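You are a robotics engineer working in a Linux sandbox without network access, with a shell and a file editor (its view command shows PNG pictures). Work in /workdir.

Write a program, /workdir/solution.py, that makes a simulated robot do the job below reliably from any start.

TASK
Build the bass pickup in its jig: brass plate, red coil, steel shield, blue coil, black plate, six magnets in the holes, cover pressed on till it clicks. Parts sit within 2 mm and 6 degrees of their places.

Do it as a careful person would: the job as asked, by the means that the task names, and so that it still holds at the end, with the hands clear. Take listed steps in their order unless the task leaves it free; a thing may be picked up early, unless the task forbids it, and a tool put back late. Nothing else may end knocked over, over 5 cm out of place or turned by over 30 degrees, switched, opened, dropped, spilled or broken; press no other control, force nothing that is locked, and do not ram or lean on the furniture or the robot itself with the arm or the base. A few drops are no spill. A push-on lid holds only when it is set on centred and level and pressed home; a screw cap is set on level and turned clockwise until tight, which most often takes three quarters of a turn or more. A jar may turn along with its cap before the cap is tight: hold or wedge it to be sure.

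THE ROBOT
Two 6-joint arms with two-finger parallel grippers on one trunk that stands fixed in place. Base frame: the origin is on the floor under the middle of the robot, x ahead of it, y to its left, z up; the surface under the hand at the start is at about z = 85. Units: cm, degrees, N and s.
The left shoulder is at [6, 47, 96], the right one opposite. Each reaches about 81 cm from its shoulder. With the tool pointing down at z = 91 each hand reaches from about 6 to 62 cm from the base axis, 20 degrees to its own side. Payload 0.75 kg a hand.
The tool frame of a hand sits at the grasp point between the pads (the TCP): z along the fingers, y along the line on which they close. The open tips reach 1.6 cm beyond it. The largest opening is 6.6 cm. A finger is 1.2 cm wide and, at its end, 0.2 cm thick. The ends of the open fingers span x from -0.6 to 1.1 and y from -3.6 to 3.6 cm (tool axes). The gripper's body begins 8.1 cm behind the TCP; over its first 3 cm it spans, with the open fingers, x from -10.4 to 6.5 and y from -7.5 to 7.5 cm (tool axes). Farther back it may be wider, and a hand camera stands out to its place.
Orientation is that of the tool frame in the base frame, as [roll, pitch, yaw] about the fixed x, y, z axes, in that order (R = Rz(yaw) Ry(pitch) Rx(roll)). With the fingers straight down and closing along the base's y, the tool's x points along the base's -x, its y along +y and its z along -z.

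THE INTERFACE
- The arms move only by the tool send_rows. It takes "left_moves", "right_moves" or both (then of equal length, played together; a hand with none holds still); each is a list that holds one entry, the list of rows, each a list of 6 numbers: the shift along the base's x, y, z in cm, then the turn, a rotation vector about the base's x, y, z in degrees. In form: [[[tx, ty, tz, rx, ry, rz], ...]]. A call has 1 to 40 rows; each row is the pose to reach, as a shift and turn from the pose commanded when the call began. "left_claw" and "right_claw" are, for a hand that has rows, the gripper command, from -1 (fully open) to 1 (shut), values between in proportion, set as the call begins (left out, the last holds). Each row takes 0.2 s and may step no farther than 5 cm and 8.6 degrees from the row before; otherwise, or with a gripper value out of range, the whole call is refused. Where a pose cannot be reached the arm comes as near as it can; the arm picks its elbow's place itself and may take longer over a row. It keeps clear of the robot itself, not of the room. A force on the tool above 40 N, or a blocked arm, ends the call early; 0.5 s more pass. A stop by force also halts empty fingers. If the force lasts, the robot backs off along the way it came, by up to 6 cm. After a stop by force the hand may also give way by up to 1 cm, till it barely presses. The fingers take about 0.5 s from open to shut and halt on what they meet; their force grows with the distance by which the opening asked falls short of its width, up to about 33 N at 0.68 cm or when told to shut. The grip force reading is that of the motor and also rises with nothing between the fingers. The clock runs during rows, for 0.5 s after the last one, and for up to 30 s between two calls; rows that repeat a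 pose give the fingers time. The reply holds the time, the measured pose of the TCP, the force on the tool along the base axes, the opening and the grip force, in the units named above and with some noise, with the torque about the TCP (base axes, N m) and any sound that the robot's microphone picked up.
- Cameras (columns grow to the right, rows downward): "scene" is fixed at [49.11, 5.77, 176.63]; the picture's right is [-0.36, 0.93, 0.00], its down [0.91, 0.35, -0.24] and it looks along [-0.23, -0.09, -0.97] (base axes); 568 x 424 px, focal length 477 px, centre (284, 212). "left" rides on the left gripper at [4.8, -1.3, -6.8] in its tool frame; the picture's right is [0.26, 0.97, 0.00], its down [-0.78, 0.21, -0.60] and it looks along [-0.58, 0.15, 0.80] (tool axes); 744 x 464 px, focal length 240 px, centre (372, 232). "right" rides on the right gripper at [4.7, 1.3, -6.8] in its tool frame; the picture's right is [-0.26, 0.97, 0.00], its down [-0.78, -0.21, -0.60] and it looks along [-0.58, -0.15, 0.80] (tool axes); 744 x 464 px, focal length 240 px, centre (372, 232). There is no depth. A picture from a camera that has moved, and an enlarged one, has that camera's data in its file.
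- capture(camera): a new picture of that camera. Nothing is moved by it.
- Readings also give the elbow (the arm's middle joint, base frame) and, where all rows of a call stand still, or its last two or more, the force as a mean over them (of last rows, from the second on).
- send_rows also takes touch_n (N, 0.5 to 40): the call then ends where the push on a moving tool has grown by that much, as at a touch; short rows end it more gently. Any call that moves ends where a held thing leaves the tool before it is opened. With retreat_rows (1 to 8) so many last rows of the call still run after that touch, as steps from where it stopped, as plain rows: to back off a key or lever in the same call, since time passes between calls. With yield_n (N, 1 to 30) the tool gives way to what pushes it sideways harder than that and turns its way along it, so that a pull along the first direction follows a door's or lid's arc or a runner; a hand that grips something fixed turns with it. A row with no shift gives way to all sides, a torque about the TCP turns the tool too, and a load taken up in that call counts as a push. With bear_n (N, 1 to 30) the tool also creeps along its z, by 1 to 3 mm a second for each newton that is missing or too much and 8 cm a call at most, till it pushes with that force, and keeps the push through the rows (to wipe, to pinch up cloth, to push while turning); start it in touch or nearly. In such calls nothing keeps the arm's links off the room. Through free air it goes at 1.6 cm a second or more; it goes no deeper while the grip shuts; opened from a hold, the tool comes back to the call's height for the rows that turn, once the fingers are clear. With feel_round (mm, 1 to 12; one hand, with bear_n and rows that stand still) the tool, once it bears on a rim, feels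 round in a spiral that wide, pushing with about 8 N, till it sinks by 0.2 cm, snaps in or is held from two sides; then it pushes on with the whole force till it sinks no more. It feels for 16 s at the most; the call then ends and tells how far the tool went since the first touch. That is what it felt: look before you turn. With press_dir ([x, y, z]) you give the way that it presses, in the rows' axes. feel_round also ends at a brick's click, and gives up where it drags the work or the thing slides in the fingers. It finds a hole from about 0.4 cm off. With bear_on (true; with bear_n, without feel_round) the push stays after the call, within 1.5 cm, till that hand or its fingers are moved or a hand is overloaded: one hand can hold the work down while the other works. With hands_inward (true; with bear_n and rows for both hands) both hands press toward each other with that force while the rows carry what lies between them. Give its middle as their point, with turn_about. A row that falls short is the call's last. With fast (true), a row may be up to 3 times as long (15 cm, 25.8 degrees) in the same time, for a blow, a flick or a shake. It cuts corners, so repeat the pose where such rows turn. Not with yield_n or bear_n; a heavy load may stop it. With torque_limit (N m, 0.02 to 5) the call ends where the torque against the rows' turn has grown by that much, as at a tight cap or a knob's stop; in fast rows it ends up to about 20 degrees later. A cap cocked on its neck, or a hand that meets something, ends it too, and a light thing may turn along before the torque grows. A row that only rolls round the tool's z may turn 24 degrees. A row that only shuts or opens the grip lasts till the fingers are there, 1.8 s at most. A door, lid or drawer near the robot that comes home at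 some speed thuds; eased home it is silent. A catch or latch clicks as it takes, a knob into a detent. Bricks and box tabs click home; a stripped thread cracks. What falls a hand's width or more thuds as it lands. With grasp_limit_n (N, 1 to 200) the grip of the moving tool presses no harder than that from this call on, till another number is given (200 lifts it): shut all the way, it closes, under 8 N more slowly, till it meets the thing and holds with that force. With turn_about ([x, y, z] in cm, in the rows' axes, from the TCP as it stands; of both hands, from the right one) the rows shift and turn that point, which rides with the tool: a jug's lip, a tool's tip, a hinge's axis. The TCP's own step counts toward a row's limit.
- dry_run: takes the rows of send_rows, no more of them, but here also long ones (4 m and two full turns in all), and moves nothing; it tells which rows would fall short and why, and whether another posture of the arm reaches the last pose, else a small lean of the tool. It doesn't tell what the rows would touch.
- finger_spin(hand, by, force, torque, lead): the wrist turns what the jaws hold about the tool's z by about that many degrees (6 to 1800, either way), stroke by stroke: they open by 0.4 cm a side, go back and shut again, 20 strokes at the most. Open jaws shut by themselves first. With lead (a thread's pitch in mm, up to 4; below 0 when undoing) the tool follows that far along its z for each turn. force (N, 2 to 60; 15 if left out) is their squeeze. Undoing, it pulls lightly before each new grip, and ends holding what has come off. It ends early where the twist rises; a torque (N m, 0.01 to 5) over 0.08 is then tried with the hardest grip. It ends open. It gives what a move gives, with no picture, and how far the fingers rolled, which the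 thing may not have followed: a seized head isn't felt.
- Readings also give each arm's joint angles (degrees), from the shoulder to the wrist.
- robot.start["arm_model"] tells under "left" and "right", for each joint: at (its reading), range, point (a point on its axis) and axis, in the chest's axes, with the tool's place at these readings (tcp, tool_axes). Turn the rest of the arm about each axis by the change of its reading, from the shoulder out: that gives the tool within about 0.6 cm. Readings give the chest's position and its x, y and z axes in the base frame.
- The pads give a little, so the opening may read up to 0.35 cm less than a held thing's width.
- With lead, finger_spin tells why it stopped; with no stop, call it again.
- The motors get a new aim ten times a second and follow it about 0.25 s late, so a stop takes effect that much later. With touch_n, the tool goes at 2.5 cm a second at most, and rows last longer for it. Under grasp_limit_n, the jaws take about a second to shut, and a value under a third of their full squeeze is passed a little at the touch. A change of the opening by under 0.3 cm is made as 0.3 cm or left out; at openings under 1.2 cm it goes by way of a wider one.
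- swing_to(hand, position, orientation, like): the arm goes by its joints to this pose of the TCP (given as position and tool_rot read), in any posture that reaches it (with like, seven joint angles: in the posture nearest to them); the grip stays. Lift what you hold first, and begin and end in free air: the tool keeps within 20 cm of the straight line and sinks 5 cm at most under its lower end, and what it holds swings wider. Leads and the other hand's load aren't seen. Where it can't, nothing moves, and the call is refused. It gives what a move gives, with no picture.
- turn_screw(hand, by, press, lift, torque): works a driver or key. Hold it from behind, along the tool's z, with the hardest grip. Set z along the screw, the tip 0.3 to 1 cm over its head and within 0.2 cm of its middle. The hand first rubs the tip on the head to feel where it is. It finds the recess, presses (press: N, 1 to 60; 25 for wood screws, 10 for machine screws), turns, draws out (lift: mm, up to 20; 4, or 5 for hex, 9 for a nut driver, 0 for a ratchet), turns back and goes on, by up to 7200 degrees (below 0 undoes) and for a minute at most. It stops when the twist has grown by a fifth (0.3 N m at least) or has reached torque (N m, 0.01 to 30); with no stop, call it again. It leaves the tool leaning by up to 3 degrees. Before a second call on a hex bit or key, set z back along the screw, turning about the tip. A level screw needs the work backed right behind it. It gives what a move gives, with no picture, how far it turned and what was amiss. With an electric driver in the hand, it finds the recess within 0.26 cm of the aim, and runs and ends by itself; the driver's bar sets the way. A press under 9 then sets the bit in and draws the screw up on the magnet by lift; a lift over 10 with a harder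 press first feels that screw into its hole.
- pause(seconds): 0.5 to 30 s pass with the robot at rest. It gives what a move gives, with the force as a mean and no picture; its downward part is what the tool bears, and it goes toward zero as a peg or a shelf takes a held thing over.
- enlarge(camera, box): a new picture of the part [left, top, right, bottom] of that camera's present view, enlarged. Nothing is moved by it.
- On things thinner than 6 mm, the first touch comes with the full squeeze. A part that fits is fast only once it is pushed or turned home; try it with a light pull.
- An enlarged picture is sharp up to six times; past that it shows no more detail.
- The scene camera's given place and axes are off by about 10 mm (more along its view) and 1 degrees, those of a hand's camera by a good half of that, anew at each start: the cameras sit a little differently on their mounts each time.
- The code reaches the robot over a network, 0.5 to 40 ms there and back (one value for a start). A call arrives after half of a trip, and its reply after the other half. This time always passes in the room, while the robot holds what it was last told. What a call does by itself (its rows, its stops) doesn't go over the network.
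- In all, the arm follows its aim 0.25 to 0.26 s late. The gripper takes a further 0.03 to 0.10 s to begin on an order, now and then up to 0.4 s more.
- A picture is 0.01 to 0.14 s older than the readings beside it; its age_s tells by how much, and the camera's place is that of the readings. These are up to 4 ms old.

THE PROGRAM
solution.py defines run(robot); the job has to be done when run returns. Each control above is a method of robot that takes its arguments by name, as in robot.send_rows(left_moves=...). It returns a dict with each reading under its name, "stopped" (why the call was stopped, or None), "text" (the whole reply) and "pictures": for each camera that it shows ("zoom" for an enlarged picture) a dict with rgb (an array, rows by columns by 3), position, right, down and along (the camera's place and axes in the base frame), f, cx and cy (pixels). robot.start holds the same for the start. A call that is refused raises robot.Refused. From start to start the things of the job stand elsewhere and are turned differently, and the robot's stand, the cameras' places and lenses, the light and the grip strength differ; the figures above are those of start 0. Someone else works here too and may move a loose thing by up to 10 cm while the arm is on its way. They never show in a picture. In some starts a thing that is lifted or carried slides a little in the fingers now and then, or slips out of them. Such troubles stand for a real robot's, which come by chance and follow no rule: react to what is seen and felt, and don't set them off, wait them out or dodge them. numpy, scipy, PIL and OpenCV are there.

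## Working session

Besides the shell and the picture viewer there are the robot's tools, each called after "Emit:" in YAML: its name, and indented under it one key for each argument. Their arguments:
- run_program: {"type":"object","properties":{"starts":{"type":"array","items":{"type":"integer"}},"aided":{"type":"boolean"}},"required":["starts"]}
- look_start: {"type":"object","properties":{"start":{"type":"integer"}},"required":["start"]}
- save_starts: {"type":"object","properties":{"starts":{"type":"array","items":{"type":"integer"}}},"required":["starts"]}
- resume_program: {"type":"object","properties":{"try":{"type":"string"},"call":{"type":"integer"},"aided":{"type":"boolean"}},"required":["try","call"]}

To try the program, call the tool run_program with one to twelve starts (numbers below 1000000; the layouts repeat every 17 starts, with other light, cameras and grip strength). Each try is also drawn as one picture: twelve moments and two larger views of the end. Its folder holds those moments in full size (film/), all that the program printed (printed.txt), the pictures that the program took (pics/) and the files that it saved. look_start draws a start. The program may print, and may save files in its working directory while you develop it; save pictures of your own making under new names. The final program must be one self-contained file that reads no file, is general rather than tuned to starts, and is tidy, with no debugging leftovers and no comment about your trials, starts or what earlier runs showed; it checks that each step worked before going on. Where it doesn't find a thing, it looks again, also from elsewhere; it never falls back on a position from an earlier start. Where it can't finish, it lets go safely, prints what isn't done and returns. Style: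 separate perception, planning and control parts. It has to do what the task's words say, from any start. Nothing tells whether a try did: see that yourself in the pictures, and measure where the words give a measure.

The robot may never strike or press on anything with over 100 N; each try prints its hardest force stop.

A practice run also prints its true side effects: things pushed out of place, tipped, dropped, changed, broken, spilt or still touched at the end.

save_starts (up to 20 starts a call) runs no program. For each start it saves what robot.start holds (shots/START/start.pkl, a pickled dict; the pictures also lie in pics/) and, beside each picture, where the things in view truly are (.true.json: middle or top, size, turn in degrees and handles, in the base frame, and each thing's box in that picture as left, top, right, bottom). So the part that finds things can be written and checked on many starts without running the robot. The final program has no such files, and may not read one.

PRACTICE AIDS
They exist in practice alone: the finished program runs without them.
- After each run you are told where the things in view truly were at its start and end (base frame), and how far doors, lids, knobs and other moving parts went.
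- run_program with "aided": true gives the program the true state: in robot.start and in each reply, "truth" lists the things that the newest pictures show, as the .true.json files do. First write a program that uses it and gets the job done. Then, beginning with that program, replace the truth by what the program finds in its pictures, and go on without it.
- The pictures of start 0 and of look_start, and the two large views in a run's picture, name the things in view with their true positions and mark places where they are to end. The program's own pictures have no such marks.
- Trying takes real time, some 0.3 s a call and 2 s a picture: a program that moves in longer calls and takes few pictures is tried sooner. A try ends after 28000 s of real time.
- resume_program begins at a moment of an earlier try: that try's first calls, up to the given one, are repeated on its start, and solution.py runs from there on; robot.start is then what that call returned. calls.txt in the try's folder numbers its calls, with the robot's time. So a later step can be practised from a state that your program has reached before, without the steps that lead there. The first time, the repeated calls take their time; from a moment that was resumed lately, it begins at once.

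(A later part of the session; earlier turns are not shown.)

```bash
cd /workdir && cat src/h_hand.py
```

```text
# ======================================================================================
# Control, part 2: a hand that takes things and sets them down, guided by its camera.
# ======================================================================================

CRUISE = BENCH + 7.5  # nothing on the way reaches up to this height


class Hand:
    def __init__(self, robot, side, stock):
        self.arm = Arm(robot, side)
        self.eye = Eye(robot, self.arm)
        self.stock = stock
        self.outward = 1 if side == 'left' else -1
        self.origin = None  # the poses of the held thing and of the tool as it was taken

    @property
    def holding(self):
        held = self.eye.held
        return held is not None and abs(self.arm.opening - held.shape.size[1] + 0.1) < 0.35

    def parking(self, out=42):
        return pointing_down([27, self.outward * out, BENCH + 21])

    def look(self, *focus):
        if self.eye.held and not self.holding:
            raise Trouble(f'the {self.eye.held.name} slipped out')
        sensible = self.eye.look(self.stock.things, focus)
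        if sensible:
            self.stock.weed(focus)
        return sensible

    def calibrate(self):
        """Go aside, noting on the way how the camera sees the fingers."""
        views = [self.eye.view]
        for outs, enough in (((24, 33, 42), 0.85), ((20, 30, 42), 0.7)):
            for out in outs:
                self.arm.move(self.parking(out))
                views.append(self.eye.capture())
            if self.eye.find_mount(views, enough):
                return
        raise Trouble(f'the {self.arm.side} camera does not show its fingers')

    def travel(self, goal, opening=None):
        """Go up, across and down; a wide turn leads through the heading away from the shoulder."""
        start = self.arm.tool
        below = self.eye.held.frame[:3, 3] if self.eye.held else TIP
        over = [raised(frame, max(0.0, CRUISE - apply(frame, below)[2])) for frame in (start, goal)]
        change = difference(over[1], over[0])
        if norm(change[3:]) > 120:
            yaw = outward_yaw(spun(start, 180), self.arm.shoulder, True)
            over.insert(1, moved(over[0], np.r_[change[:3] / 2, 0, 0, yaw]))
        self.arm.move(*over, goal, opening=opening)

    def rise(self, height):
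        self.arm.slide(TIP, apply(self.arm.drawn_in(raised(self.arm.tool, height)), TIP), pace=0.75)

    def settle(self, local, goal, leeway, depth_leeway, turn_leeway=np.inf, tries=4):
        """Steer a frame that rides on the tool to the goal, by the readings."""
        arm = self.arm
        arm.strain = 0.0
        for _ in range(tries):
            error = difference(goal, arm.tool @ local)
            askew = skew(error) > turn_leeway
            if arm.blocked or norm(error[:2]) < leeway and abs(error[2]) < depth_leeway and not askew:
                return
            target = raised(goal, -error[2]) if 0 < error[2] < depth_leeway else goal
            if askew:
                arm.move(target @ inverse(local), pace=1.0)
            else:
                arm.slide(local[:3, 3], target[:3, 3])

    def sink(self, local, goal, stride=0.4):
        """Lower a frame that rides on the tool to the goal in short steps, unless it is blocked."""
        arm, point = self.arm, local[:3, 3]
        arm.strain = 0.0
        for _ in range(16):
            error = goal[:3, 3] - apply(arm.tool, point)
            if arm.blocked or error[2] > -0.04:
                return
            arm.slide(point, apply(arm.tool, point) + np.r_[0.5 * error[:2], max(error[2], -stride) - 0.02])

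    def confirm(self, thing):
        """Make sure that the thing is where it is thought to be."""
        self.look(thing)
        if thing.support < 0.75:
            rests = () if thing.name == 'magnet' else rests_of(thing.name)
            others = [flat_pose([*thing.frame[:2, 3], rest], yaw_of(thing.frame)) for rest in rests
                      if abs(rest - thing.frame[2, 3]) > 0.2]
            self.eye.look_closer(thing, [thing.frame] + others, self.stock.things)
        if not thing.shown or miscoloured(self.eye.view, self.eye.camera, thing):
            raise Missing(thing)

    def take(self, thing, grip):
        arm, local = self.arm, inverse(grip.hold)
        thing.frame = spun(thing.frame, grip.take_yaw)
        clear = max(0.4, thing.shape.blocks[0][1][2] - apply(grip.hold, TIP)[2])
        self.travel(raised(thing.frame @ grip.hold, clear + 5.0), opening=FULL_OPENING)
        self.confirm(thing)
        arm.move(raised(thing.frame @ grip.hold, clear + 1.8), opening=thing.shape.size[1] + 1.6)
        for _ in range(3):
            believed = thing.frame
            self.settle(local, raised(believed, clear + 0.7), 0.25, 0.4, 1.0)
            self.confirm(thing)
            if norm(difference(thing.frame, believed)[:3]) < 0.6:
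                break
        self.settle(local, raised(thing.frame, clear), 0.15, 0.3, tries=2)
        self.sink(local, raised(thing.frame, 0.45), stride=0.8)
        self.sink(local, thing.frame, stride=0.2)
        if difference(thing.frame, arm.tool @ local)[2] > 0.12:
            self.settle(local, raised(thing.frame, 0.15), 0.25, 0.15, tries=3)
        self.sink(local, thing.frame, stride=0.15)
        if difference(thing.frame, arm.tool @ local)[2] < -0.35:
            raise Trouble(f'the fingers do not get down beside the {thing.name}')
        arm.grip(0, rows=4)
        self.eye.held = Thing(thing.name, inverse(arm.tool) @ thing.frame, GRASPED)
        if not self.holding:
            self.eye.held = None
            arm.grip(thing.shape.size[1] + 1.6)
            raise Trouble(f'the fingers missed the {thing.name}')
        self.origin = thing.frame, arm.tool
        self.stock.remove(thing)
        self.stock.stir()
        self.rise(3.0)

    def sight(self, seat_of, handling, side):
        """Bring the held thing over its seat; a long one would hide that, so look from beside it first."""
        held = self.eye.held
        if held.name != 'magnet':
            self.travel(plan_sighting(seat_of(), handling, side) @ inverse(held.frame))
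            self.look()
        self.travel(raised(seat_of(), handling.entry + 3.0) @ inverse(held.frame))

    def wiggle(self, seat):
        """Rub the held thing to and fro over its seat, so that it drops in."""
        sways = [(0.55, 0, 0), (-0.55, 0, 0), (0, 0.45, 0), (0, -0.45, 0), (0, 0, 1.5), (0, 0, -1.5),
                 (0.3, 0.3, 0), (-0.3, -0.3, 0), (0, 0, 0)]
        self.arm.nudge([np.r_[seat[:3, :2] @ (x, y), 0, 0, yaw] for x, y, yaw in sways for _ in range(2)])

    def line_up(self, seat_of, handling):
        """Hold the thing square just above where it enters, even if it turns in the fingers meanwhile."""
        held = self.eye.held
        for _ in range(3):
            self.settle(held.frame, raised(seat_of(), handling.entry + 1.0), 0.25, 0.4, 0.35)
            self.settle(held.frame, raised(seat_of(), handling.entry + 0.45), 0.15, 0.25, tries=2)
            if not self.look() or self.stock.jig_astray:
                raise Lost('the jig is not seen where it should be')
            if not held.shown:
                raise Trouble(f'the {held.name} cannot be made out in the fingers')
            if skew(difference(seat_of(), self.eye.held_frame)) < (1.2 if held.name == 'magnet' else 0.8):
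                return

    def back_off(self, seat):
        """Lift the held thing out again, levelled first so that it cannot jam on a pin and lift the rest."""
        held, frame = self.eye.held, self.eye.held_frame
        slope = np.ptp(end_heights(frame, held.shape, seat))
        if slope > 0.25:
            self.arm.move(raised(pose(frame[:3, 3], seat[:3, :3]), slope / 2) @ inverse(held.frame), pace=1.0)
        self.rise(1.8)

    def enter(self, seat_of, handling, offset):
        """Line the held thing up and lower it a little way in; gives how high its ends still are."""
        held = self.eye.held
        self.line_up(seat_of, handling)
        seat = seat_of() @ pose(offset)
        self.settle(held.frame, raised(seat, handling.entry + 0.15), handling.leeway, 0.09, tries=7)
        begun = raised(seat, max(release_height(held, handling), handling.entry - 0.6))
        self.sink(held.frame, begun, stride=0.3)
        self.look()
        if held.name == 'brass plate' and end_heights(self.eye.held_frame, held.shape, begun).max() > 0.2:
            self.wiggle(seat)
            self.sink(held.frame, begun)
            self.look()
        return end_heights(self.eye.held_frame, held.shape, begun)

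    def insert(self, seat_of, handling):
        """Bring the held thing down into its seat, trying a little to the side where it catches."""
        held, offset = self.eye.held, np.zeros(3)
        for attempt in range(6):
            if attempt % 2 == 0:
                self.sight(seat_of, handling, (-1) ** (attempt // 2))
            self.look()
            heights = self.enter(seat_of, handling, offset)
            if heights.max() < 0.25:
                self.sink(held.frame, raised(seat_of(), release_height(held, handling)))
                return
            self.back_off(seat_of())
            offset = 0.06 * attempt ** 0.3 * turn([0, 0, 100 * (attempt - 1)]) @ [np.sign(heights[1] - heights[0]), 0, 0]
        raise Lost(f'the {held.name} does not go into its place')

    def release(self):
        """Open the fingers a little; gives the thing, where it was let go."""
        thing = Thing(self.eye.held.name, self.eye.held_frame, RELEASED)
        self.eye.held = None
        self.stock.add(thing)
        self.arm.grip(thing.shape.size[1] + 0.7)
        return thing

    def put_back(self):
        """Set the held thing down where it was taken from."""
        held = self.eye.held
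        self.travel(raised(self.origin[1], 5.0))
        self.look()
        goal = plan_return(*self.origin, held, self.arm.shoulder)
        self.settle(held.frame, raised(goal, 1.2), 0.05, 0.2, 1.0, tries=7)
        self.sink(held.frame, raised(goal, 0.05))
        self.release()

    def set_down(self):
        """Lower the held thing onto whatever is below it."""
        below = pose([*self.eye.held_frame[:2, 3], BENCH])
        self.sink(self.eye.held.frame, below, stride=0.7)
        self.release()

    def withdraw(self):
        self.rise(2.5)
        self.arm.move(raised(self.arm.tool, 2.0), opening=FULL_OPENING)

    def clear(self, anywhere=False):
        """Get the hand empty and up from the work."""
        if self.holding and anywhere:
            self.set_down()
        elif self.holding:
            self.put_back()
        self.eye.held = None
        if self.arm.opening < FULL_OPENING - 0.5:
            self.withdraw()

    def press(self, spot, opening, forces):
        """Press down at a tool pose, ever harder; tells whether something was heard to snap home."""
        self.travel(raised(spot, 3.0), opening=opening)
        self.look()
        self.settle(np.eye(4), raised(spot, 0.7), 0.1, 0.25, 1.5)
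        snapped = False
        for force in forces:
            if not snapped:
                self.arm.nudge([np.zeros(3)] * 10, bear_n=force, press_dir=[0, 0, -1])
                snapped = any(sound in self.arm.reply['text'] for sound in ('snap', 'click'))
        self.arm.move(raised(self.arm.tool, 5.0))
        return snapped
```

```bash
cd /workdir && cat src/i_job.py
```

```text
# ======================================================================================
# The job.
# ======================================================================================

LAYERS = ('brass plate', 'red coil', 'steel shield', 'blue coil', 'black plate')
ATTEMPTS = 8


class Job:
    def __init__(self, robot):
        self.robot = robot
        self.stock = Stock()
        self.hands = {side: Hand(robot, side, self.stock) for side in ('left', 'right')}
        self.hand = None      # the one that is over the bench
        self.overhead = None  # the scene camera's corrected pose
        self.vantages = []
        self.to_do = [*LAYERS, *['magnet'] * len(HOLES), 'cover', 'pressing the cover home']

    @property
    def shoulders(self):
        return {side: hand.arm.shoulder for side, hand in self.hands.items()}

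    def use(self, side):
        """Leave the room over the bench to this hand, or to none."""
        if self.hand not in (None, self.hands.get(side)):
            self.hand.travel(self.hand.parking(), opening=FULL_OPENING)
        self.hand = self.hands.get(side)
        return self.hand

    def survey(self):
        """Find what is missing with the scene camera, then check it all and search on with the hands' cameras."""
        stock, sights, searched = self.stock, [], 0
        self.use(None)
        scene = View(self.robot.capture(camera='scene')['pictures']['scene'])
        stock.proven = {thing for thing in stock.things if not thing.loose}
        first = 'jig' not in stock.named
        stock.guess_missing(scene, scene.camera if first else self.overhead)
        if first:
            self.overhead = stock.gauge(scene)
            self.vantages = plan_vantages(stock.named.values())
        for count, (side, vantage) in enumerate(self.vantages, 1):
            hand = self.use(side)
            hand.travel(vantage)
            if hand.look():
                sights.append((hand.eye.view, hand.eye.camera))
                stock.review(*sights[-1])
            if count >= 4:
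                stock.prove_missing(sights[searched:])
                searched = len(sights)
                if not stock.unproven:
                    break
        if not first and self.to_do[0] in stock.unproven:
            stock.prove_on_jig(sights, self.to_do[0])
        stock.conclude(sights)

    def seat(self, name, along=0.0):
        return self.stock.stack @ pose([along, 0, HANDLING[name].level])

    def locate(self, name):
        """The loose part of that name; the steel shield is known only beside the black plate."""
        stock = self.stock
        needed = {'magnet': ['magnet rack'], 'steel shield': GREYS}.get(name, [name])
        if not set(stock.named) >= {'jig', *needed}:
            self.survey()
        for other in ('jig', *needed):
            if other not in stock.named:
                raise Trouble(f'the {other} is not to be found')
        if name != 'magnet':
            return stock.named[name]
        if not stock.magnets:
            stock.add(stock.named['magnet rack'])
        return max(stock.magnets, key=lambda magnet: magnet.frame[1, 3])

    def inspect(self, thing, seat):
        """Look at a thing that should now lie in its seat; tells whether it does."""
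        eye, handling, magnet = self.hand.eye, HANDLING[thing.name], thing.name == 'magnet'
        thing.frame, thing.doubt = seat, RELEASED
        self.hand.look(thing)
        if thing.support < (0.55 if magnet else 0.7):
            eye.look_closer(thing, [raised(seat, handling.entry / 2)], self.stock.things)
        heights = end_heights(thing.frame, thing.shape, seat)
        if heights.mean() < -0.25 or miscoloured(eye.view, eye.camera, thing):
            thing.support = 0.0  # these were the edges of what lies below
        aside = norm(difference(thing.frame, seat)[:2])
        if self.stock.jig_astray or not thing.shown or aside > 0.25 or heights.max() > handling.proud:
            return False
        others = [other for other in self.stock.things if other is not thing]
        thing.frame = place_thing(eye.view, eye.camera, Thing(thing.name, seat, ROUGH / 6), others).frame
        return True

    def press(self, thing, forces):
        magnet = thing.name == 'magnet'
        grip = plan_grip([thing.frame], [(0, 0, thing.shape.blocks[0][1][2])], self.shoulders, magnet)
        opening = 0.0 if magnet else thing.shape.size[1] - 1.1
        return self.use(grip.side).press(spun(thing.frame, grip.take_yaw) @ grip.hold, opening, forces)

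    def transfer(self, thing, along):
        grip = plan_transfer(thing, self.seat(thing.name, along), self.shoulders)
        hand = self.use(grip.side)

        def seat_of():
            return spun(self.seat(thing.name, along), grip.seat_yaw)

        hand.take(thing, grip)
        try:
            hand.insert(seat_of, HANDLING[thing.name])
        except Trouble:
            if hand.holding or not covers(self.stock.named['jig'], hand.eye.held_frame[:3, 3]):
                raise
        thing = hand.release()
        seated = self.inspect(thing, seat_of())
        hand.withdraw()
        for vantage in plan_inspections(seat_of(), grip):
            if not seated:
                hand.travel(vantage)
                seated = self.inspect(thing, seat_of())
        if not seated and thing.shown and thing.name != 'brass plate':
            self.press(thing, [6])
            seated = self.inspect(thing, seat_of())
        if not thing.shown:
            raise Missing(thing)
        if not seated:
            raise Trouble(f'the {thing.name} did not settle in its place')
        self.stock.build_in(thing, seat_of())

    def install(self, name, along):
        self.transfer(self.locate(name), along)

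    def close_cover(self):
        cover = self.stock.built[-1]
        if not self.press(cover, [16, 24, 30]):
            raise Trouble('the cover did not click')

    def recover(self, trouble):
        """Empty the hand, and drop the beliefs that the trouble has put in doubt."""
        if self.hand:
            self.hand.clear()
        if isinstance(trouble, Missing):
            self.stock.lose(trouble.thing)
        if isinstance(trouble, Lost):
            self.use(None)
            self.stock.forget()
            for hand in self.hands.values():
                hand.arm.calibration.distrust()

    def persist(self, step, *arguments):
        """Carry out the next step, making a fresh start whenever it goes wrong."""
        last_trouble = None
        for _ in range(ATTEMPTS):
            try:
                self.recover(last_trouble)
                step(*arguments)
                self.to_do.pop(0)
                return
            except Trouble as trouble:
                print(f'Trying again, as {trouble}.')
                last_trouble = trouble
        raise Trouble(f'{ATTEMPTS} attempts at one step failed')

    def build(self):
        for hand in self.hands.values():
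            hand.calibrate()
        for name in LAYERS:
            self.persist(self.install, name, 0.0)
        for along in sorted(HOLES, key=lambda along: -self.seat('magnet', along)[1, 3]):
            self.persist(self.install, 'magnet', along)
        self.persist(self.install, 'cover', 0.0)
        self.persist(self.close_cover)

    def stand_back(self):
        for anywhere in (False, True, True):
            try:
                if self.hand:
                    self.hand.clear(anywhere)
                self.use(None)
            except Trouble as trouble:
                print(f'The hand is not clear yet, as {trouble}.')


def run(robot):
    job = Job(robot)
    try:
        job.build()
        print('The pickup is built.')
    except Trouble as trouble:
        print(f"Giving up, as {trouble}. Not done: {', '.join(job.to_do)}.")
    job.stand_back()
```

```bash
cd /workdir && cat src/e_eye.py src/e_stock.py
```

```text
# ======================================================================================
# Perception, part 3: a hand's camera, which tells where the hand is and what it holds.
# ======================================================================================

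# Doubts of a held thing's pose, in the tool's axes.
HELD = np.array([0.02, 0.02, 0.02, 0.2, 0.2, 0.1])
GRASPED = np.array([0.15, 0.08, 0.1, 1.5, 2.0, 1.0])
SLID = np.array([0.5, 0.1, 0.4, 2.5, 6.0, 1.5])
# The doubt of a camera that was placed by things on a rack, in the base's axes.
DRAGGED = np.array([0.15, 0.15, 0.03, 0.1, 0.1, 0.2])


def block_corners(thing):
    return [apply(thing.frame, np.array(np.meshgrid(*np.array(block).T)).reshape(3, -1).T * [1.01, 1.05, 1])
            for block in thing.shape.blocks]


class Eye:
    def __init__(self, robot, arm):
        self.robot, self.arm = robot, arm
        self.view = View(robot.start['pictures'][arm.side])
        self.mount = inverse(arm.tool) @ self.view.camera
        self.held = None  # a thing whose pose is given in the tool frame

    @property
    def camera(self):
        return self.arm.tool @ self.mount

    @property
    def held_frame(self):
        return self.arm.tool @ self.held.frame

    def capture(self):
        self.view = View(self.robot.capture(camera=self.arm.side)['pictures'][self.arm.side])
        return self.view

    def find_mount(self, views, enough):
        """Work out from the fingers in the views how the camera truly sits on the hand."""
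        fingers = [Thing('fingers', np.eye(4), shape=finger_shape(self.arm.opening))]
        orders = [views[first:] + views[:first] for first in range(len(views))]
        best = max((place_camera(order, self.mount, spread(np.repeat([shift, 0.5], 3)), fingers)
                    for order in orders for shift in (0.5, 0.9)), key=lambda result: result.support)
        if best.support > enough:
            self.mount = best.camera
        return best.support > enough

    def follow_held(self, things):
        held, to_tool = self.held, inverse(self.arm.tool)
        blockers = [Thing(thing.name, to_tool @ thing.frame) for thing in things if thing.name == 'black plate']
        best = place_thing(self.view, self.mount, held, blockers)
        for doubt in (GRASPED, SLID):
            if best.support < 0.85:
                slid = place_thing(self.view, self.mount, Thing(held.name, held.frame, doubt), blockers)
                best = slid if slid.support > best.support + 0.06 else best
        if best.support < 0.85:
            best = count_holes(self.view, self.mount, best, blockers)
        held.seen, held.support = best.seen, best.support
        if best.support > 0.45:
            held.frame, held.doubt = best.frame, np.maximum(best.doubt, HELD)
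        for corners in block_corners(held):
            self.view.blank(corners, self.mount)

    def find_camera(self, things):
        """Fit the camera to the things as a whole, searching wider if they do not bear it out."""
        calibration, joints = self.arm.calibration, self.arm.joints
        result = place_camera([self.view], *calibration.camera(joints, self.mount)[:2], things)
        if result.support < 0.7:
            calibration.unsettle()
            wider = place_camera([self.view], *calibration.camera(joints, self.mount)[:2], things)
            result = wider if wider.support > result.support + 0.05 else result
        return result

    def anchor(self, result, things):
        """The loose things may all have been dragged along; the jig and what is built in it then tell better."""
        work = Fit(result.camera, result.covariance, [found for found in result.things if not found.loose])
        if work.seen < 150 or self.held and any(covers(found, self.held_frame[:3, 3]) for found in work.things):
            return
        loose = [found for found in result.things if found.loose]
        anchored = place_camera([self.view], result.camera, spread(DRAGGED), work.things, loose)
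        if anchored.support > work.support + 0.03 and norm(difference(anchored.camera, result.camera)[:3]) > 0.06:
            self.arm.calibration.unsettle()
            for thing, found in zip(things, result.things):
                if thing.loose:
                    thing.doubt = np.maximum(thing.doubt, ROUGH / 3)
                    found.frame = anchored.camera @ inverse(result.camera) @ found.frame
            result.camera = anchored.camera

    def look(self, things, focus=()):
        """Correct the hand's pose and those of the things from a new picture; tells whether it made sense."""
        view, calibration = self.capture(), self.arm.calibration
        for corners in finger_hulls(self.arm.opening):
            view.blank(corners, self.mount)
        if self.held:
            self.follow_held(things)
        for thing in things:
            thing.seen = thing.support = 0.0
        near = [thing for thing in things if norm(thing.frame[:2, 3] - self.camera[:2, 3]) < 30]
        if not near:
            return False
        result = self.find_camera(near)
        self.anchor(result, near)
        start = [result.camera] + [thing.frame for thing in result.things]
        for number, (thing, found) in enumerate(zip(near, result.things)):
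            others = [other for other in result.things if other is not found]
            if found.seen > 30 and thing in focus:
                again = place_thing(view, result.camera, thing, others)
                found = max(found, again, key=lambda option: option.support)
            if found.seen > 60 and found.support < 0.8 and thing.loose:
                again = place_thing(view, result.camera, Thing(thing.name, found.frame, ROUGH * 1.3), others)
                if again.support > max(0.6, found.support + 0.1) and again.seen > 0.7 * found.seen:
                    found, thing.frame, thing.doubt = again, again.frame, np.maximum(thing.doubt, ROUGH)
            if thing in focus or thing.loose and found.support < 0.8:
                again = count_holes(view, result.camera, found, others)
                if again is not found:
                    found, thing.frame, thing.doubt = again, again.frame, np.maximum(thing.doubt, RELEASED)
            start[number + 1] = found.frame
        camera, covariance, _ = calibration.camera(self.arm.joints, self.mount)
        result = fit([view], camera, covariance, near, reaches=(3, 2, 1.5), start=start)
        for thing, found in zip(near, result.things):
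            thing.seen, thing.support = found.seen, found.support
        if sum(thing.seen * thing.support for thing in near if thing.shown) < max(80, 0.3 * result.seen):
            return False
        calibration.learn(self.arm.joints, self.mount, result)
        for thing, found in zip(near, result.things):
            if thing.shown:
                thing.take_over(found)
        return True

    def look_closer(self, thing, guesses, others):
        """Search the last picture for a thing that may lie anyhow near one of the guesses."""
        others = [other for other in others if other is not thing]
        found = search_nearby(self.view, self.camera, thing.name, guesses, others)
        if found.shown and found.support > thing.support + 0.1:
            thing.doubt = found.doubt
            thing.take_over(found)


# ======================================================================================
# Perception, part 4: what lies where.
# ======================================================================================

FENCE_PLAY = np.array([0.06, 0.06, 0, 0, 0, 0.4])  # how far the brass plate can shift and turn in the jig


class Stock:
    def __init__(self):
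        self.named = {}      # the jig, the magnet rack and the parts that are yet to be built in
        self.magnets = []    # those that may still stand in their rack
        self.built = []
        self.shift = np.zeros(6)  # of what is built, from the middle of the jig
        self.proven = set()  # the things that a hand's camera has borne out

    @property
    def things(self):
        return list(self.named.values()) + self.magnets + self.built

    @property
    def stack(self):
        """The frame of the pickup that is being built."""
        return raised(moved(self.named['jig'].frame, self.shift), JIG_TOP)

    @property
    def unproven(self):
        done = [thing.name for thing in self.built]
        return [name for name in TINTS if self.named.get(name) not in self.proven and name not in done]

    @property
    def jig_astray(self):
        """Whether the latest look should have shown the jig, and did not."""
        return self.named['jig'].seen > 150 and not self.named['jig'].shown

    def add(self, thing):
        thing.loose = True
        if thing.name == 'magnet':
            self.magnets.append(thing)
        else:
            self.named[thing.name] = thing
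        if thing.name == 'magnet rack':
            self.magnets = []
            for socket in SOCKETS:
                self.add(Thing('magnet', thing.frame @ pose(socket), ROUGH))

    def remove(self, thing):
        self.named = {name: other for name, other in self.named.items() if other is not thing}
        self.magnets = [other for other in self.magnets if other is not thing and thing.name != 'magnet rack']

    def lose(self, thing):
        """Forget a thing that was not where it should be; with a magnet, what else was amiss at its rack."""
        self.remove(thing)
        if thing.name == 'magnet':
            for other in self.things:
                if other.loose and other.name.startswith('magnet') and other.seen > 60 and not other.shown:
                    self.remove(other)

    def weed(self, spared):
        """Forget the loose things that the latest look shows to be gone."""
        for thing in self.named.values():
            if thing.loose and thing in self.proven and thing not in spared and thing.seen > 200 and thing.support < 0.45:
                self.remove(thing)

    def forget(self):
        for thing in self.things:
            if thing.loose and not covers(self.named['jig'], thing.frame[:3, 3]):
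                self.remove(thing)

    def build_in(self, thing, seat):
        """The pins line the parts up, so where each one is seen to lie tells where they all are."""
        self.remove(thing)
        self.built.append(thing)
        before, weight = self.stack, 0.15 if thing.name == 'magnet' else 0.5
        self.shift = np.clip(self.shift + weight * difference(thing.frame, seat), -FENCE_PLAY, FENCE_PLAY)
        thing.frame, thing.loose = seat, False
        for part in self.built:
            part.frame = self.stack @ inverse(before) @ part.frame
        thing.doubt = self.named['jig'].doubt = np.zeros(6)

    def stir(self):
        """Allow for a rack, and all on it, being dragged a little as something is taken from it."""
        for thing in self.things:
            if thing.loose:
                thing.doubt = np.maximum(thing.doubt, ROUGH / 3)

    def guess_missing(self, view, camera):
        """Search a distant view for the things of which nothing is known."""
        for name in self.unproven:
            if name not in self.named:
                thing = search(view, camera, name, rests_of(name)[0], self.named.values())
                if thing:
                    self.add(Thing(name, thing.frame, ROUGH))

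    def gauge(self, view):
        """Correct the things' places, and give the camera's, by how large the things look in a distant view."""
        adrift = [Thing(name, thing.frame, (3, 3, 0, 0, 0, 3)) for name, thing in self.named.items()]
        result = fit([view], view.camera, spread([0.1, 0.1, 3, 0.1, 0.1, 0.1]), adrift, reaches=(2, 2, 1.5, 1.5, 1.5))
        for thing in result.things:
            self.add(Thing(thing.name, thing.frame, ROUGH))
        return result.camera

    def review(self, view, camera):
        """Note which things the latest look bore out."""
        self.proven |= {thing for thing in self.named.values() if convincing(view, camera, thing)}

    def prove(self, finds):
        if any(finds):
            thing = max(filter(None, finds), key=lambda find: find.support * min(find.seen, 500) ** 0.3)
            self.add(thing)
            self.proven.add(thing)

    def prove_missing(self, sights):
        """Search close views for the things that are not borne out yet."""
        for name in self.unproven:
            known = [thing for thing in self.named.values() if thing in self.proven]
            self.prove([search_closely(*sight, name, known, rests_of(name)) for sight in sights])

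    def prove_on_jig(self, sights, name):
        """Search close views for a part that has come to lie on the jig, or on what is built in it."""
        top = max([BENCH + JIG_TOP] + [part.frame[2, 3] + part.shape.size[2] for part in self.built])
        others = [thing for thing in self.named.values() if thing.loose]
        finds = [search_closely(*sight, name, others, (top, top + 0.8)) for sight in sights]
        self.prove([find for find in finds if find and covers(self.named['jig'], find.frame[:3, 3], 1.0)
                    and find.frame[2, 3] > top - 0.15])

    def conclude(self, sights):
        """Drop what was not borne out, and name the darker of the two grey plates black."""
        for name in set(self.unproven) & set(self.named):
            self.remove(self.named[name])
        if 'jig' in self.named:
            self.named['jig'].loose = False
        if all(name in self.named for name in GREYS):
            plates = sorted((self.named[name] for name in GREYS), key=lambda plate: brightness(sights, plate))
            for name, plate in zip(GREYS, plates):
                plate.name, plate.shape = name, SHAPES[name]
                self.add(plate)
```

```bash
cd /workdir && cat src/a_geo.py src/b_shapes.py
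```

```text
import copy
from dataclasses import dataclass

import cv2
import numpy as np
from scipy.linalg import block_diag
from scipy.spatial.transform import Rotation


class Trouble(Exception):
    """A step did not work out."""


class Lost(Trouble):
    """The pictures do not agree with what is believed of the bench."""


class Missing(Trouble):
    def __init__(self, thing):
        super().__init__(f'the {thing.name} is not where it was')
        self.thing = thing


# ======================================================================================
# Rigid-body helpers. Poses are 4x4 matrices; lengths are in cm and angles in degrees.
# ======================================================================================

def turn(vector):
    """Rotation matrix of a rotation vector."""
    return cv2.Rodrigues(np.radians(np.asarray(vector, float)))[0]


def turn_vector(matrix):
    return Rotation.from_matrix(matrix).as_rotvec(degrees=True)


def pose(position=(0, 0, 0), rotation=None):
    result = np.eye(4)
    result[:3, 3] = position
    if rotation is not None:
        result[:3, :3] = rotation
    return result


def flat_pose(position, yaw):
    return pose(position, turn([0, 0, yaw]))


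def inverse(frame):
    rotation = frame[:3, :3].T
    return pose(-rotation @ frame[:3, 3], rotation)


def apply(frame, points):
    return np.asarray(points, float) @ frame[:3, :3].T + frame[:3, 3]


def difference(goal, frame):
    """Shift and turn, in the outer axes, that take frame to goal."""
    return np.r_[goal[:3, 3] - frame[:3, 3], turn_vector(goal[:3, :3] @ frame[:3, :3].T)]


def moved(frame, step):
    """Frame shifted and turned about its own origin, in the outer axes."""
    rotation = turn(step[3:]) @ frame[:3, :3] if len(step) > 3 else frame[:3, :3]
    return pose(frame[:3, 3] + step[:3], rotation)


def raised(frame, height):
    return moved(frame, [0, 0, height])


def yaw_of(frame):
    return np.degrees(np.arctan2(frame[1, 0], frame[0, 0]))


def lean_of(frame):
    return np.degrees(np.arccos(np.clip(frame[2, 2], -1, 1)))


def wrap(angle, period=360.0):
    return (angle + period / 2) % period - period / 2


def norm(vector):
    return float(np.linalg.norm(vector))


# ======================================================================================
# What the things look like. A thing's frame sits in the middle of its underside, with x
# along its length and z up.
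# ======================================================================================

BENCH = 85.0
SAMPLE = 0.06                       # spacing of the points along a modelled edge
PITCH = 1.7                         # of the magnet holes
HOLES = (np.arange(6) - 2.5) * PITCH
PIN_X, PIN_RADIUS, PIN_TOP = 5.6, 0.2, 2.9
JIG_TOP, FENCE, RAIL_TOP = 1.4, 0.44, 1.3
MAGNET_RADIUS, MAGNET_LENGTH = 0.475, 2.8
SOCKETS = [(x, y, 0.5) for y in (-1.9, 1.9) for x in (-4.0, 0.0, 4.0)]


class Shape:
    """The edges by which a thing is recognised and the blocks with which it hides others."""

    def __init__(self, length, width, height):
        self.size = np.array([length, width, height])
        self.edges = np.zeros((0, 13))  # point, tangent, wall's normal, wall's height, trust, at foot, rounding
        self.blocks = []                # lowest and highest corner

    def add(self, points, tangents, wall, trust, foot_trust, rounding=0.0):
        """Edges that run anticlockwise round a face, with a wall of that height below."""
        count = len(points)
        normals = np.cross(tangents, [0, 0, 1])
        top = np.c_[points, tangents, normals, np.tile([wall, trust, 0, rounding], (count, 1))]
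        foot = np.c_[points - [0, 0, wall], tangents, normals, np.tile([-wall, foot_trust, 1, 0], (count, 1))]
        self.edges = np.vstack([self.edges] + [top] * (trust > 0) + [foot] * (foot_trust > 0))

    def line(self, start, end, wall=0.0, trust=1.0, foot_trust=0.0, rounding=0.0):
        """With rounding, this is the axis of a rod, whose outline shows to the right of it."""
        start, end = np.array(start, float), np.array(end, float)
        count = max(1, round(norm(end - start) / SAMPLE))
        points = start + np.outer((np.arange(count) + 0.5) / count, end - start)
        self.add(points, np.tile((end - start) / norm(end - start), (count, 1)), wall, trust, foot_trust, rounding)

    def arc(self, centre, radius, first=0, last=360, wall=0.0, trust=1.0, foot_trust=0.0):
        count = max(1, round(radius * np.radians(abs(last - first)) / SAMPLE))
        angles = np.radians(first + (last - first) * (np.arange(count) + 0.5) / count)
        outward = np.c_[np.cos(angles), np.sin(angles), np.zeros(count)]
        tangents = np.sign(last - first) * np.cross([0, 0, 1], outward)
        self.add(np.array(centre) + radius * outward, tangents, wall, trust, foot_trust)

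    def hole(self, centre, radius, wall, trust=1.0):
        self.arc(centre, radius, 360, 0, wall, trust)

    def outline(self, centre, length, width, corner=0.0, wall=0.0, trust=1.0, foot_trust=0.0):
        inset = max(corner, 0.08)
        for quarter in range(4):
            frame = flat_pose(centre, 90 * quarter)
            out, along = (length / 2, width / 2) if quarter % 2 == 0 else (width / 2, length / 2)
            self.line(*apply(frame, [[out, inset - along, 0], [out, along - inset, 0]]), wall, trust, foot_trust)
            if corner:
                middle = apply(frame, [out - corner, along - corner, 0])
                self.arc(middle, corner, 90 * quarter, 90 * quarter + 90, wall, trust, foot_trust)

    def block(self, x, y, length, width, foot, top):
        self.blocks.append([[x - length / 2, y - width / 2, foot], [x + length / 2, y + width / 2, top]])

    def post(self, x, y, radius, foot, top):
        self.line((x, y, foot), (x, y, top), rounding=radius)
        self.line((x, y, top), (x, y, foot), rounding=radius)
        self.block(x, y, 1.7 * radius, 1.7 * radius, foot, top)


def layer_shape(height, foot_trust=0.0, stripes=False):
    shape = Shape(12.2, 2.7, height)
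    shape.outline((0, 0, height), 12.19, 2.69, 0.53, height, foot_trust=foot_trust)
    shape.block(0, 0, 12.2, 2.7, 0, height)
    for x in HOLES:
        shape.hole((x, 0, height), 0.492, height)
    for side in (-1, 1):
        shape.hole((side * PIN_X, 0, height), 0.215, height)
        if stripes:
            shape.outline((0, side * 0.97, height), 10.41, 0.58)
    return shape


def brass_shape():
    """Its rim mirrors the light, so the chamfered tips of its pins count for more."""
    shape = Shape(13.2, 3.4, 0.5)
    shape.outline((0, 0, 0.485), 13.19, 3.39, 0, 0.47, 0.6, foot_trust=0.6)
    shape.block(0, 0, 13.2, 3.4, 0, 0.5)
    for side in (-1, 1):
        shape.post(side * PIN_X, 0, PIN_RADIUS, 0.55, PIN_TOP - 0.15)
        shape.arc((side * PIN_X, 0, PIN_TOP - 0.1), PIN_RADIUS, wall=2.3, trust=4.0, foot_trust=1.5)
        shape.arc((side * PIN_X, 0, PIN_TOP), PIN_RADIUS / 2, trust=4.0)
    return shape


def cover_shape():
    shape = Shape(13.0, 3.4, 2.7)
    shape.outline((0, 0, 2.7), 13.03, 3.4, 0.32, 2.7, foot_trust=0.5)
    shape.block(0, 0, 13.0, 3.4, 0, 2.7)
    for x in HOLES:
        shape.hole((x, 0, 2.7), 0.517, 0.15)
    return shape


def magnet_shape():
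    shape = Shape(2 * MAGNET_RADIUS, 2 * MAGNET_RADIUS, MAGNET_LENGTH)
    shape.arc((0, 0, MAGNET_LENGTH - 0.08), MAGNET_RADIUS, wall=2.7)
    shape.arc((0, 0, MAGNET_LENGTH), MAGNET_RADIUS - 0.08, trust=0.5)
    shape.arc((0, 0, MAGNET_LENGTH - 0.08), MAGNET_RADIUS, wall=MAGNET_LENGTH - 0.16, trust=0, foot_trust=1.0)
    shape.post(0, 0, MAGNET_RADIUS, 0.1, MAGNET_LENGTH - 0.1)
    return shape


def jig_shape():
    shape = Shape(17.0, 6.4, JIG_TOP)
    shape.outline((0, 0, JIG_TOP - 0.02), 17.0, 6.38, 0.12, JIG_TOP - 0.15, foot_trust=0.2)
    shape.block(0, 0, 17.0, 6.4, 0, JIG_TOP)
    for end in (-1, 1):
        shape.arc((end * 7.82, 0, JIG_TOP + 0.04), 0.333)
        for side in (-1, 1):
            for x, y, length, width in ((6.845, 1.34, 0.37, 1.57), (6.06, 1.94, 1.19, 0.37)):
                shape.outline((end * x, side * y, JIG_TOP + FENCE - 0.02), length, width, 0, FENCE, 0.3)
                shape.block(end * x, side * y, length, width, JIG_TOP, JIG_TOP + FENCE - 0.02)
    return shape


def magnet_rack_shape():
    shape = Shape(11.6, 6.8, 1.4)
    shape.outline((0, 0, 1.4), 11.6, 6.8, 0, 1.3)
    shape.block(0, 0, 11.6, 6.8, 0, 1.4)
    return shape


SHAPES = {
    'jig': jig_shape(),
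    'magnet rack': magnet_rack_shape(),
    'brass plate': brass_shape(),
    'red coil': layer_shape(1.0, stripes=True),
    'steel shield': layer_shape(0.2),
    'blue coil': layer_shape(1.0, stripes=True),
    'black plate': layer_shape(0.2, foot_trust=1.0),
    'cover': cover_shape(),
    'magnet': magnet_shape(),
}


def finger_shape(opening):
    """The edges of both fingers that a hand camera sees against the bench, in the tool frame."""
    shape = Shape(0, 0, 0)
    for side in (-1, 1):
        place = np.array([[0.714, 0.018, 1.6], [-0.25, 0.018, 1.6], [-1.136, 0.263, -0.9],
                          [0.714, 0.233, 1.6], [1.238, 1.294, -0.9]]) + [0, opening / 2, 0]
        place[:, 1] *= side
        for start, end, first, last in ((0, 1, 0.1, 0.9), (1, 2, 0.05, 1.4), (3, 4, 0.05, 0.85)):
            shape.line(*(place[start] + share * (place[end] - place[start]) for share in (first, last)))
    return shape


def finger_hulls(opening):
    """For each finger, the corners of two solids that together enclose it, in the tool frame."""
    sections = [(1.66, -0.33, 0.79, -0.04, 0.3), (-0.9, -1.24, 1.33, 0.17, 1.4),
                (-2.2, -1.72, 1.55, 0.28, 1.95), (-5.5, -3.0, 2.3, 0.3, 5.8)]
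    return [np.array([[x, side * (opening / 2 + y), z] for z, *spans in sections[first:first + count]
                      for x in spans[:2] for y in spans[2:]])
            for side in (-1, 1) for first, count in ((0, 3), (2, 2))]
```

```bash
cd /workdir && cat src/c_vision.py
```

```text
# ======================================================================================
# Perception, part 1: fitting modelled edges to pictures.
# ======================================================================================

SPACING = 2.5     # pixels between the places at which an edge is measured
EDGE_NOISE = 1.5  # pixels; generous, since neighbouring measurements err alike
# Doubts of the pose of a thing on the bench: the spread of its shift and turn, in the base's axes.
AT_REST = np.array([0.05, 0.05, 0.03, 0.2, 0.2, 0.25])
RELEASED = np.array([0.1, 0.1, 0.2, 1.2, 1.2, 0.5])
ROUGH = np.array([0.5, 0.5, 0, 0, 0, 2.5])
ASTRAY = np.array([0.5, 0.5, 0.6, 3.0, 3.0, 3.0])


class Thing:
    """A shape at a pose; doubt is the spread of that pose's shift and turn."""

    def __init__(self, name, frame, doubt=(0, 0, 0, 0, 0, 0), shape=None):
        self.name = name
        self.shape = shape or SHAPES[name]
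        self.frame = frame
        self.doubt = np.array(doubt, float)
        self.loose = False  # whether it may turn out to be farther off than that
        self.seen = 0.0     # length of its edges in view at the last fit, in pixels
        self.support = 0.0  # share of that length which the picture bore out

    @property
    def shown(self):
        """A magnet mirrors its surroundings, so that less of its outline stands out."""
        return self.seen > 30 and self.support > (0.4 if self.name == 'magnet' else 0.5)

    def take_over(self, found):
        self.frame, self.seen, self.support = found.frame, found.seen, found.support
        self.doubt = np.minimum(self.doubt, np.maximum(found.doubt, AT_REST))


def edge_contrast(rgb):
    """Squared contrast at each pixel, with the edge's direction as a doubled angle."""
    smooth = cv2.GaussianBlur(rgb.astype(np.float32), (0, 0), 0.8)
    scale = 1 / (8 * (40 + 0.4 * cv2.GaussianBlur(smooth.mean(axis=2), (0, 0), 3)))[..., None]
    across = cv2.Sobel(smooth, cv2.CV_32F, 1, 0) * scale
    down = cv2.Sobel(smooth, cv2.CV_32F, 0, 1) * scale
    return np.dstack([(across ** 2 - down ** 2).sum(axis=2), 2 * (across * down).sum(axis=2)])


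def edge_field(contrast, blur):
    """Edge directions, all of about equal strength, spread over that many pixels."""
    strength = np.linalg.norm(contrast, axis=2, keepdims=True)
    return cv2.GaussianBlur(contrast / (strength + 0.06 ** 2), (0, 0), blur)


class View:
    """One picture, ready for the search for edges."""

    def __init__(self, picture):
        axes = np.array([picture['right'], picture['down'], picture['along']], float).T
        self.camera = pose(picture['position'], Rotation.from_matrix(axes).as_matrix())
        self.focal = float(picture['f'])
        self.centre = np.array([picture['cx'], picture['cy']], float)
        self.rgb = np.asarray(picture['rgb'], np.uint8)
        self.size = np.array(self.rgb.shape[1::-1])
        self.free = np.ones(self.rgb.shape[:2], np.uint8)
        self.contrast = edge_contrast(self.rgb)
        self.fields = {}

    def pixels(self, local):
        return self.centre + self.focal * local[..., :2] / np.maximum(local[..., 2:], 0.05)

    def project(self, points, camera):
        return self.pixels(apply(inverse(camera), points))

    def sample(self, image, pixels):
        grid = (pixels - 0.5).astype(np.float32)
        return cv2.remap(image, grid[..., 0], grid[..., 1], cv2.INTER_LINEAR, borderMode=cv2.BORDER_CONSTANT)

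    def shows(self, pixels, margin=3):
        inside = np.all((pixels > margin) & (pixels < self.size - margin), axis=-1)
        cells = np.clip(pixels, 0, self.size - 1).astype(int)
        return inside & (self.free[cells[..., 1], cells[..., 0]] > 0)

    def blank(self, corners, camera):
        """Leave out what lies behind the solid with these corners."""
        pixels = np.clip(self.project(corners, camera), -5000, 5000)
        cv2.fillPoly(self.free, [cv2.convexHull(pixels.astype(np.int32))], 0)
        self.fields = {}

    def field(self, blur):
        if blur not in self.fields:
            self.fields[blur] = edge_field(self.contrast * self.free[..., None], blur)
        return self.fields[blur]

    def nearest_edges(self, pixels, normals, reach):
        """Offset along each normal to the likeliest edge, and how clear that edge is."""
        steps = np.arange(-np.ceil(reach) - 1, np.ceil(reach) + 1.1, 0.5 if reach < 4 else 1.0)
        contrast = self.sample(self.contrast, pixels[:, None] + steps[:, None] * normals[:, None])
        strength = np.sqrt(np.maximum(0, np.einsum('nsk,nk->ns', contrast, doubled(normals))))
        before, here, after = strength[:, :-2], strength[:, 1:-1], strength[:, 2:]
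        clear = np.where((here >= before) & (here > after), here ** 2 / (here ** 2 + 0.05 ** 2), 0)
        best = np.argmax(clear * np.sqrt(here) * np.exp(-0.5 * (steps[1:-1] / (0.6 * reach)) ** 2), axis=1)
        rows = np.arange(len(pixels))
        before, here, after = before[rows, best], here[rows, best], after[rows, best]
        between = np.clip(0.5 * (after - before) / (2 * here - before - after + 1e-9), -0.5, 0.5)
        return steps[best + 1] + between * (steps[1] - steps[0]), clear[rows, best]


def doubled(normals):
    return np.stack([normals[..., 0] ** 2 - normals[..., 1] ** 2, 2 * normals[..., 0] * normals[..., 1]], axis=-1)


def hidden(points, eye, thing, margin):
    """Whether the thing's blocks, grown by the margin, stand between the eye and each point."""
    if not thing.shape.blocks:
        return np.zeros(len(points), bool)
    inward = inverse(thing.frame)
    start = apply(inward, eye)
    rays = apply(inward, points) - start
    blocks = np.array(thing.shape.blocks) + np.outer([-1, 1], [margin, margin, -0.02]) - start
    cuts = blocks[None] / np.where(np.abs(rays) < 1e-9, 1e-9, rays)[:, None, None]
    enter, leave = cuts.min(axis=2).max(axis=2), cuts.max(axis=2).min(axis=2)
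    return np.any((enter < leave) & (enter < 1) & (leave > 0), axis=1)


def image_normals(view, camera, points, tangents):
    """Pixels of the points, the edges' normals there and the pixels that one sample spans."""
    pixels = view.project(points, camera)
    along = view.project(points + SAMPLE * tangents, camera) - pixels
    span = np.linalg.norm(along, axis=1) + 1e-9
    return pixels, along[:, ::-1] * [1, -1] / span[:, None], span


def visible_edges(view, camera, thing, others):
    """Points, tangents and weights of the thing's edges that can be told apart in the view."""
    eye = apply(inverse(thing.frame), camera[:3, 3])
    edges = thing.shape.edges.copy()
    sideways = np.cross(edges[:, 3:6], eye - edges[:, :3])
    edges[:, :3] += edges[:, 12:] * sideways / (np.linalg.norm(sideways, axis=1, keepdims=True) + 1e-9)
    local_camera = inverse(thing.frame) @ camera
    pixels, normals, span = image_normals(view, local_camera, edges[:, :3], edges[:, 3:6])
    wall = np.abs(np.sum(normals * (view.project(edges[:, :3] - np.outer(edges[:, 9], [0, 0, 1]), local_camera)
                                    - pixels), axis=1))
    facing = np.sum(edges[:, 6:9] * (eye - edges[:, :3]), axis=1) > 0
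    usable = np.where(edges[:, 11] > 0, facing & ((wall > 3.5) | (edges[:, 10] >= 1)),
                      ~facing | (wall < 0.7) | (wall > 3.5))
    usable &= view.shows(pixels) & (apply(inverse(local_camera), edges[:, :3])[:, 2] > 1)
    chosen = np.flatnonzero(usable)
    travelled = np.cumsum(np.minimum(span[chosen], SPACING)) // SPACING
    edges = edges[chosen[np.diff(travelled, prepend=0) > 0]]
    points = apply(thing.frame, edges[:, :3])
    shown = ~hidden(points, camera[:3, 3], thing, -0.15)
    for other in others:
        if other is not thing:
            shown &= ~hidden(points, camera[:3, 3], other, 0.08)
    return edges[shown, :3], edges[shown, 3:6], edges[shown, 10]


def pixel_slopes(view, camera, points, normals):
    """How far each point's pixel goes along its normal when the point is shifted."""
    local = apply(inverse(camera), points)
    slope = np.c_[normals, -np.sum(normals * local[:, :2], axis=1) / local[:, 2]] * view.focal / local[:, 2:]
    return slope @ camera[:3, :3].T


def measure(view, camera, frame, edges, reach):
    """Pixel offsets of the edges, their weights, and the offsets' change with a shift of each point."""
    points, tangents = apply(frame, edges[0]), edges[1] @ frame[:3, :3].T
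    pixels, normals, _ = image_normals(view, camera, points, tangents)
    offsets, clear = view.nearest_edges(pixels, normals, reach)
    return points, offsets, clear * edges[2], pixel_slopes(view, camera, points, normals)


def voting_weights(tangents, trust):
    """The edges' weights in judging a match; the few crosswise ones alone show a lengthwise shift."""
    across, along = (trust * tangents[:, axis] ** 2 for axis in (1, 0))
    return trust + across * np.clip(along.sum() / (across.sum() + 4) - 1, 0, 4)


def motion_slopes(points, slope, centre):
    """Change of each pixel offset with a shift of the points and their turn about the centre."""
    return np.c_[slope, np.radians(np.cross(points - centre, slope))]


def spread(doubt):
    return np.diag(np.maximum(doubt, 1e-4) ** 2)


@dataclass
class Fit:
    """A camera and things as a picture shows them."""
    camera: np.ndarray
    covariance: np.ndarray
    things: list

    @property
    def seen(self):
        return sum(thing.seen for thing in self.things)

    @property
    def support(self):
        return sum(thing.seen * thing.support for thing in self.things) / max(1.0, self.seen)


def fit(views, camera, covariance, things, blockers=(), reaches=(4, 3, 2, 1.5), start=None):
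    """Adjust a camera and copies of the things, within their doubts, till the edges match the views.

    The views share the camera. Start is a first guess for the camera and each thing.
    """
    priors = [camera] + [thing.frame for thing in things]
    frames = list(start or priors)
    things = [copy.copy(thing) for thing in things]
    stiffness = block_diag(np.linalg.inv(covariance), *(np.linalg.inv(spread(thing.doubt)) for thing in things))
    for index, reach in enumerate(reaches):
        for thing, frame in zip(things, frames[1:]):
            thing.frame, thing.seen, thing.support = frame, 0.0, 0.0
        if index in (0, len(reaches) - 2):
            sights = [(number, view, visible_edges(view, frames[0], thing, things + list(blockers)))
                      for number, thing in enumerate(things) for view in views]
            sights = [sight for sight in sights if len(sight[2][0])]
        if not sights:
            return Fit(camera, covariance, things)
        measured = []
        for number, view, edges in sights:
            points, offsets, weights, slope = measure(view, frames[0], frames[number + 1], edges, reach)
            rows = np.zeros((len(points), len(stiffness)))
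            rows[:, :6] = -motion_slopes(points, slope, frames[0][:3, 3])
            rows[:, 6 * number + 6:6 * number + 12] = motion_slopes(points, slope, frames[number + 1][:3, 3])
            measured.append((rows, offsets, weights, edges[2], voting_weights(*edges[1:]), np.full(len(points), number)))
        rows, offsets, weights, trust, votes, owners = map(np.concatenate, zip(*measured))
        pull = stiffness @ np.concatenate([difference(prior, frame) for prior, frame in zip(priors, frames)])
        step = np.zeros(len(stiffness))
        for width in (0.7, 0.45, 0.3):
            robust = weights / (1 + ((offsets - rows @ step) / (width * reach)) ** 2) ** 2 / EDGE_NOISE ** 2
            information = rows.T @ (rows * robust[:, None]) + stiffness
            step = np.linalg.solve(information, rows.T @ (robust * offsets) + pull)
        frames = [moved(frame, part) for frame, part in zip(frames, step.reshape(-1, 6))]
    agreed = votes * weights / trust * (np.abs(offsets - rows @ step) < 1.0)
    posterior = np.linalg.inv(information)
    for number, thing in enumerate(things):
        thing.frame = frames[number + 1]
        thing.seen = SPACING * trust[owners == number].sum()
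        thing.support = agreed[owners == number].sum() / max(votes[owners == number].sum(), 1.0)
        thing.doubt = np.sqrt(np.diag(posterior))[6 * number + 6:6 * number + 12]
    return Fit(frames[0], posterior[:6, :6], things)


def motions_about(centre, steps):
    motions = np.tile(np.eye(4), (len(steps), 1, 1))
    motions[:, :3, :3] = Rotation.from_rotvec(steps[:, 3:], degrees=True).as_matrix()
    motions[:, :3, 3] = centre + steps[:, :3] - motions[:, :3, :3] @ centre
    return motions


def lattice(counts):
    """All integer vectors within the ellipsoid of these half axes."""
    axes = [np.arange(-int(count), int(count) + 1) for count in counts]
    grid = np.stack(np.meshgrid(*axes, indexing='ij'), axis=-1).reshape(-1, len(counts))
    return grid[np.sum((grid / np.maximum(counts, 1e-9)) ** 2, axis=1) <= 1.2]


def likely_motions(view, camera, things, blockers, centre, covariance, count=3):
    """The rigid motions of all the things together, about the centre, that best match the view.

    The motions that the covariance allows are tried coarsely on blurred edges, the best ever more finely.
    """
    sights = [(thing, visible_edges(view, camera, thing, list(things) + list(blockers))) for thing in things]
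    points = np.vstack([apply(thing.frame, edges[0]) for thing, edges in sights])
    tangents = np.vstack([edges[1] @ thing.frame[:3, :3].T for thing, edges in sights])
    trust = np.concatenate([voting_weights(*edges[1:]) for _, edges in sights])
    if len(points) < 10:
        return []
    points, tangents, trust = (part[::1 + len(points) // 260] for part in (points, tangents, trust))
    normals = image_normals(view, camera, points, tangents)[1]
    directions = doubled(normals) * trust[:, None]
    root = np.linalg.cholesky(covariance)
    slopes = motion_slopes(points, pixel_slopes(view, camera, points, normals), centre) @ root
    _, pixel_spread, axes = np.linalg.svd(slopes / np.sqrt(len(points)), full_matrices=False)
    pixel_spread += 1e-6
    per_pixel = axes @ root.T / pixel_spread[:, None]
    pitch = 2.0
    while np.prod(2 * np.floor(3 * pixel_spread / pitch) + 1) > 250000:
        pitch *= 1.15
    trials = lattice(3 * pixel_spread / pitch) * pitch
    while True:
        field, scores = view.field(0.6 * pitch), []
        for batch in np.array_split(trials, 1 + len(trials) // 2000):
            local = inverse(camera) @ motions_about(centre, batch @ per_pixel)
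            landing = view.pixels(points @ local[:, :3, :3].transpose(0, 2, 1) + local[:, None, :3, 3])
            scores.append(np.einsum('mnk,nk->m', view.sample(field, landing), directions))
        scores = np.concatenate(scores) * np.exp(-0.01 * np.sum((trials / pixel_spread) ** 2, axis=1))
        best = []
        while len(best) < (count if pitch <= 2 else 10 * count) and scores.max() > -np.inf:
            best.append(trials[np.argmax(scores)])
            scores[np.linalg.norm(trials - best[-1], axis=1) < 1.5 * pitch] = -np.inf
        if pitch <= 2:
            return list(motions_about(centre, np.array(best) @ per_pixel))
        pitch = max(2.0, pitch / 1.8)
        trials = np.vstack(np.array(best)[:, None] + lattice(1.6 * (3 * pixel_spread > pitch)) * pitch)


def place_camera(views, camera, covariance, things, blockers=()):
    """The best fit of a camera whose pose may be far off."""
    motions = likely_motions(views[-1], camera, things, blockers, camera[:3, 3], covariance)
    starts = [[inverse(motion) @ camera] + [thing.frame for thing in things] for motion in motions] + [None]
    return max((fit(views, camera, covariance, things, blockers, start=start) for start in starts),
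               key=lambda result: result.support)


def place_thing(view, camera, thing, blockers=()):
    """The best fit of a thing whose pose may be far off, seen by a camera whose pose is known."""
    motions = likely_motions(view, camera, [thing], blockers, thing.frame[:3, 3], spread(thing.doubt))
    starts = [[camera, motion @ thing.frame] for motion in motions] + [None]
    return max((fit([view], camera, spread(np.zeros(6)), [thing], blockers, start=start) for start in starts),
               key=lambda result: result.support).things[0]
```

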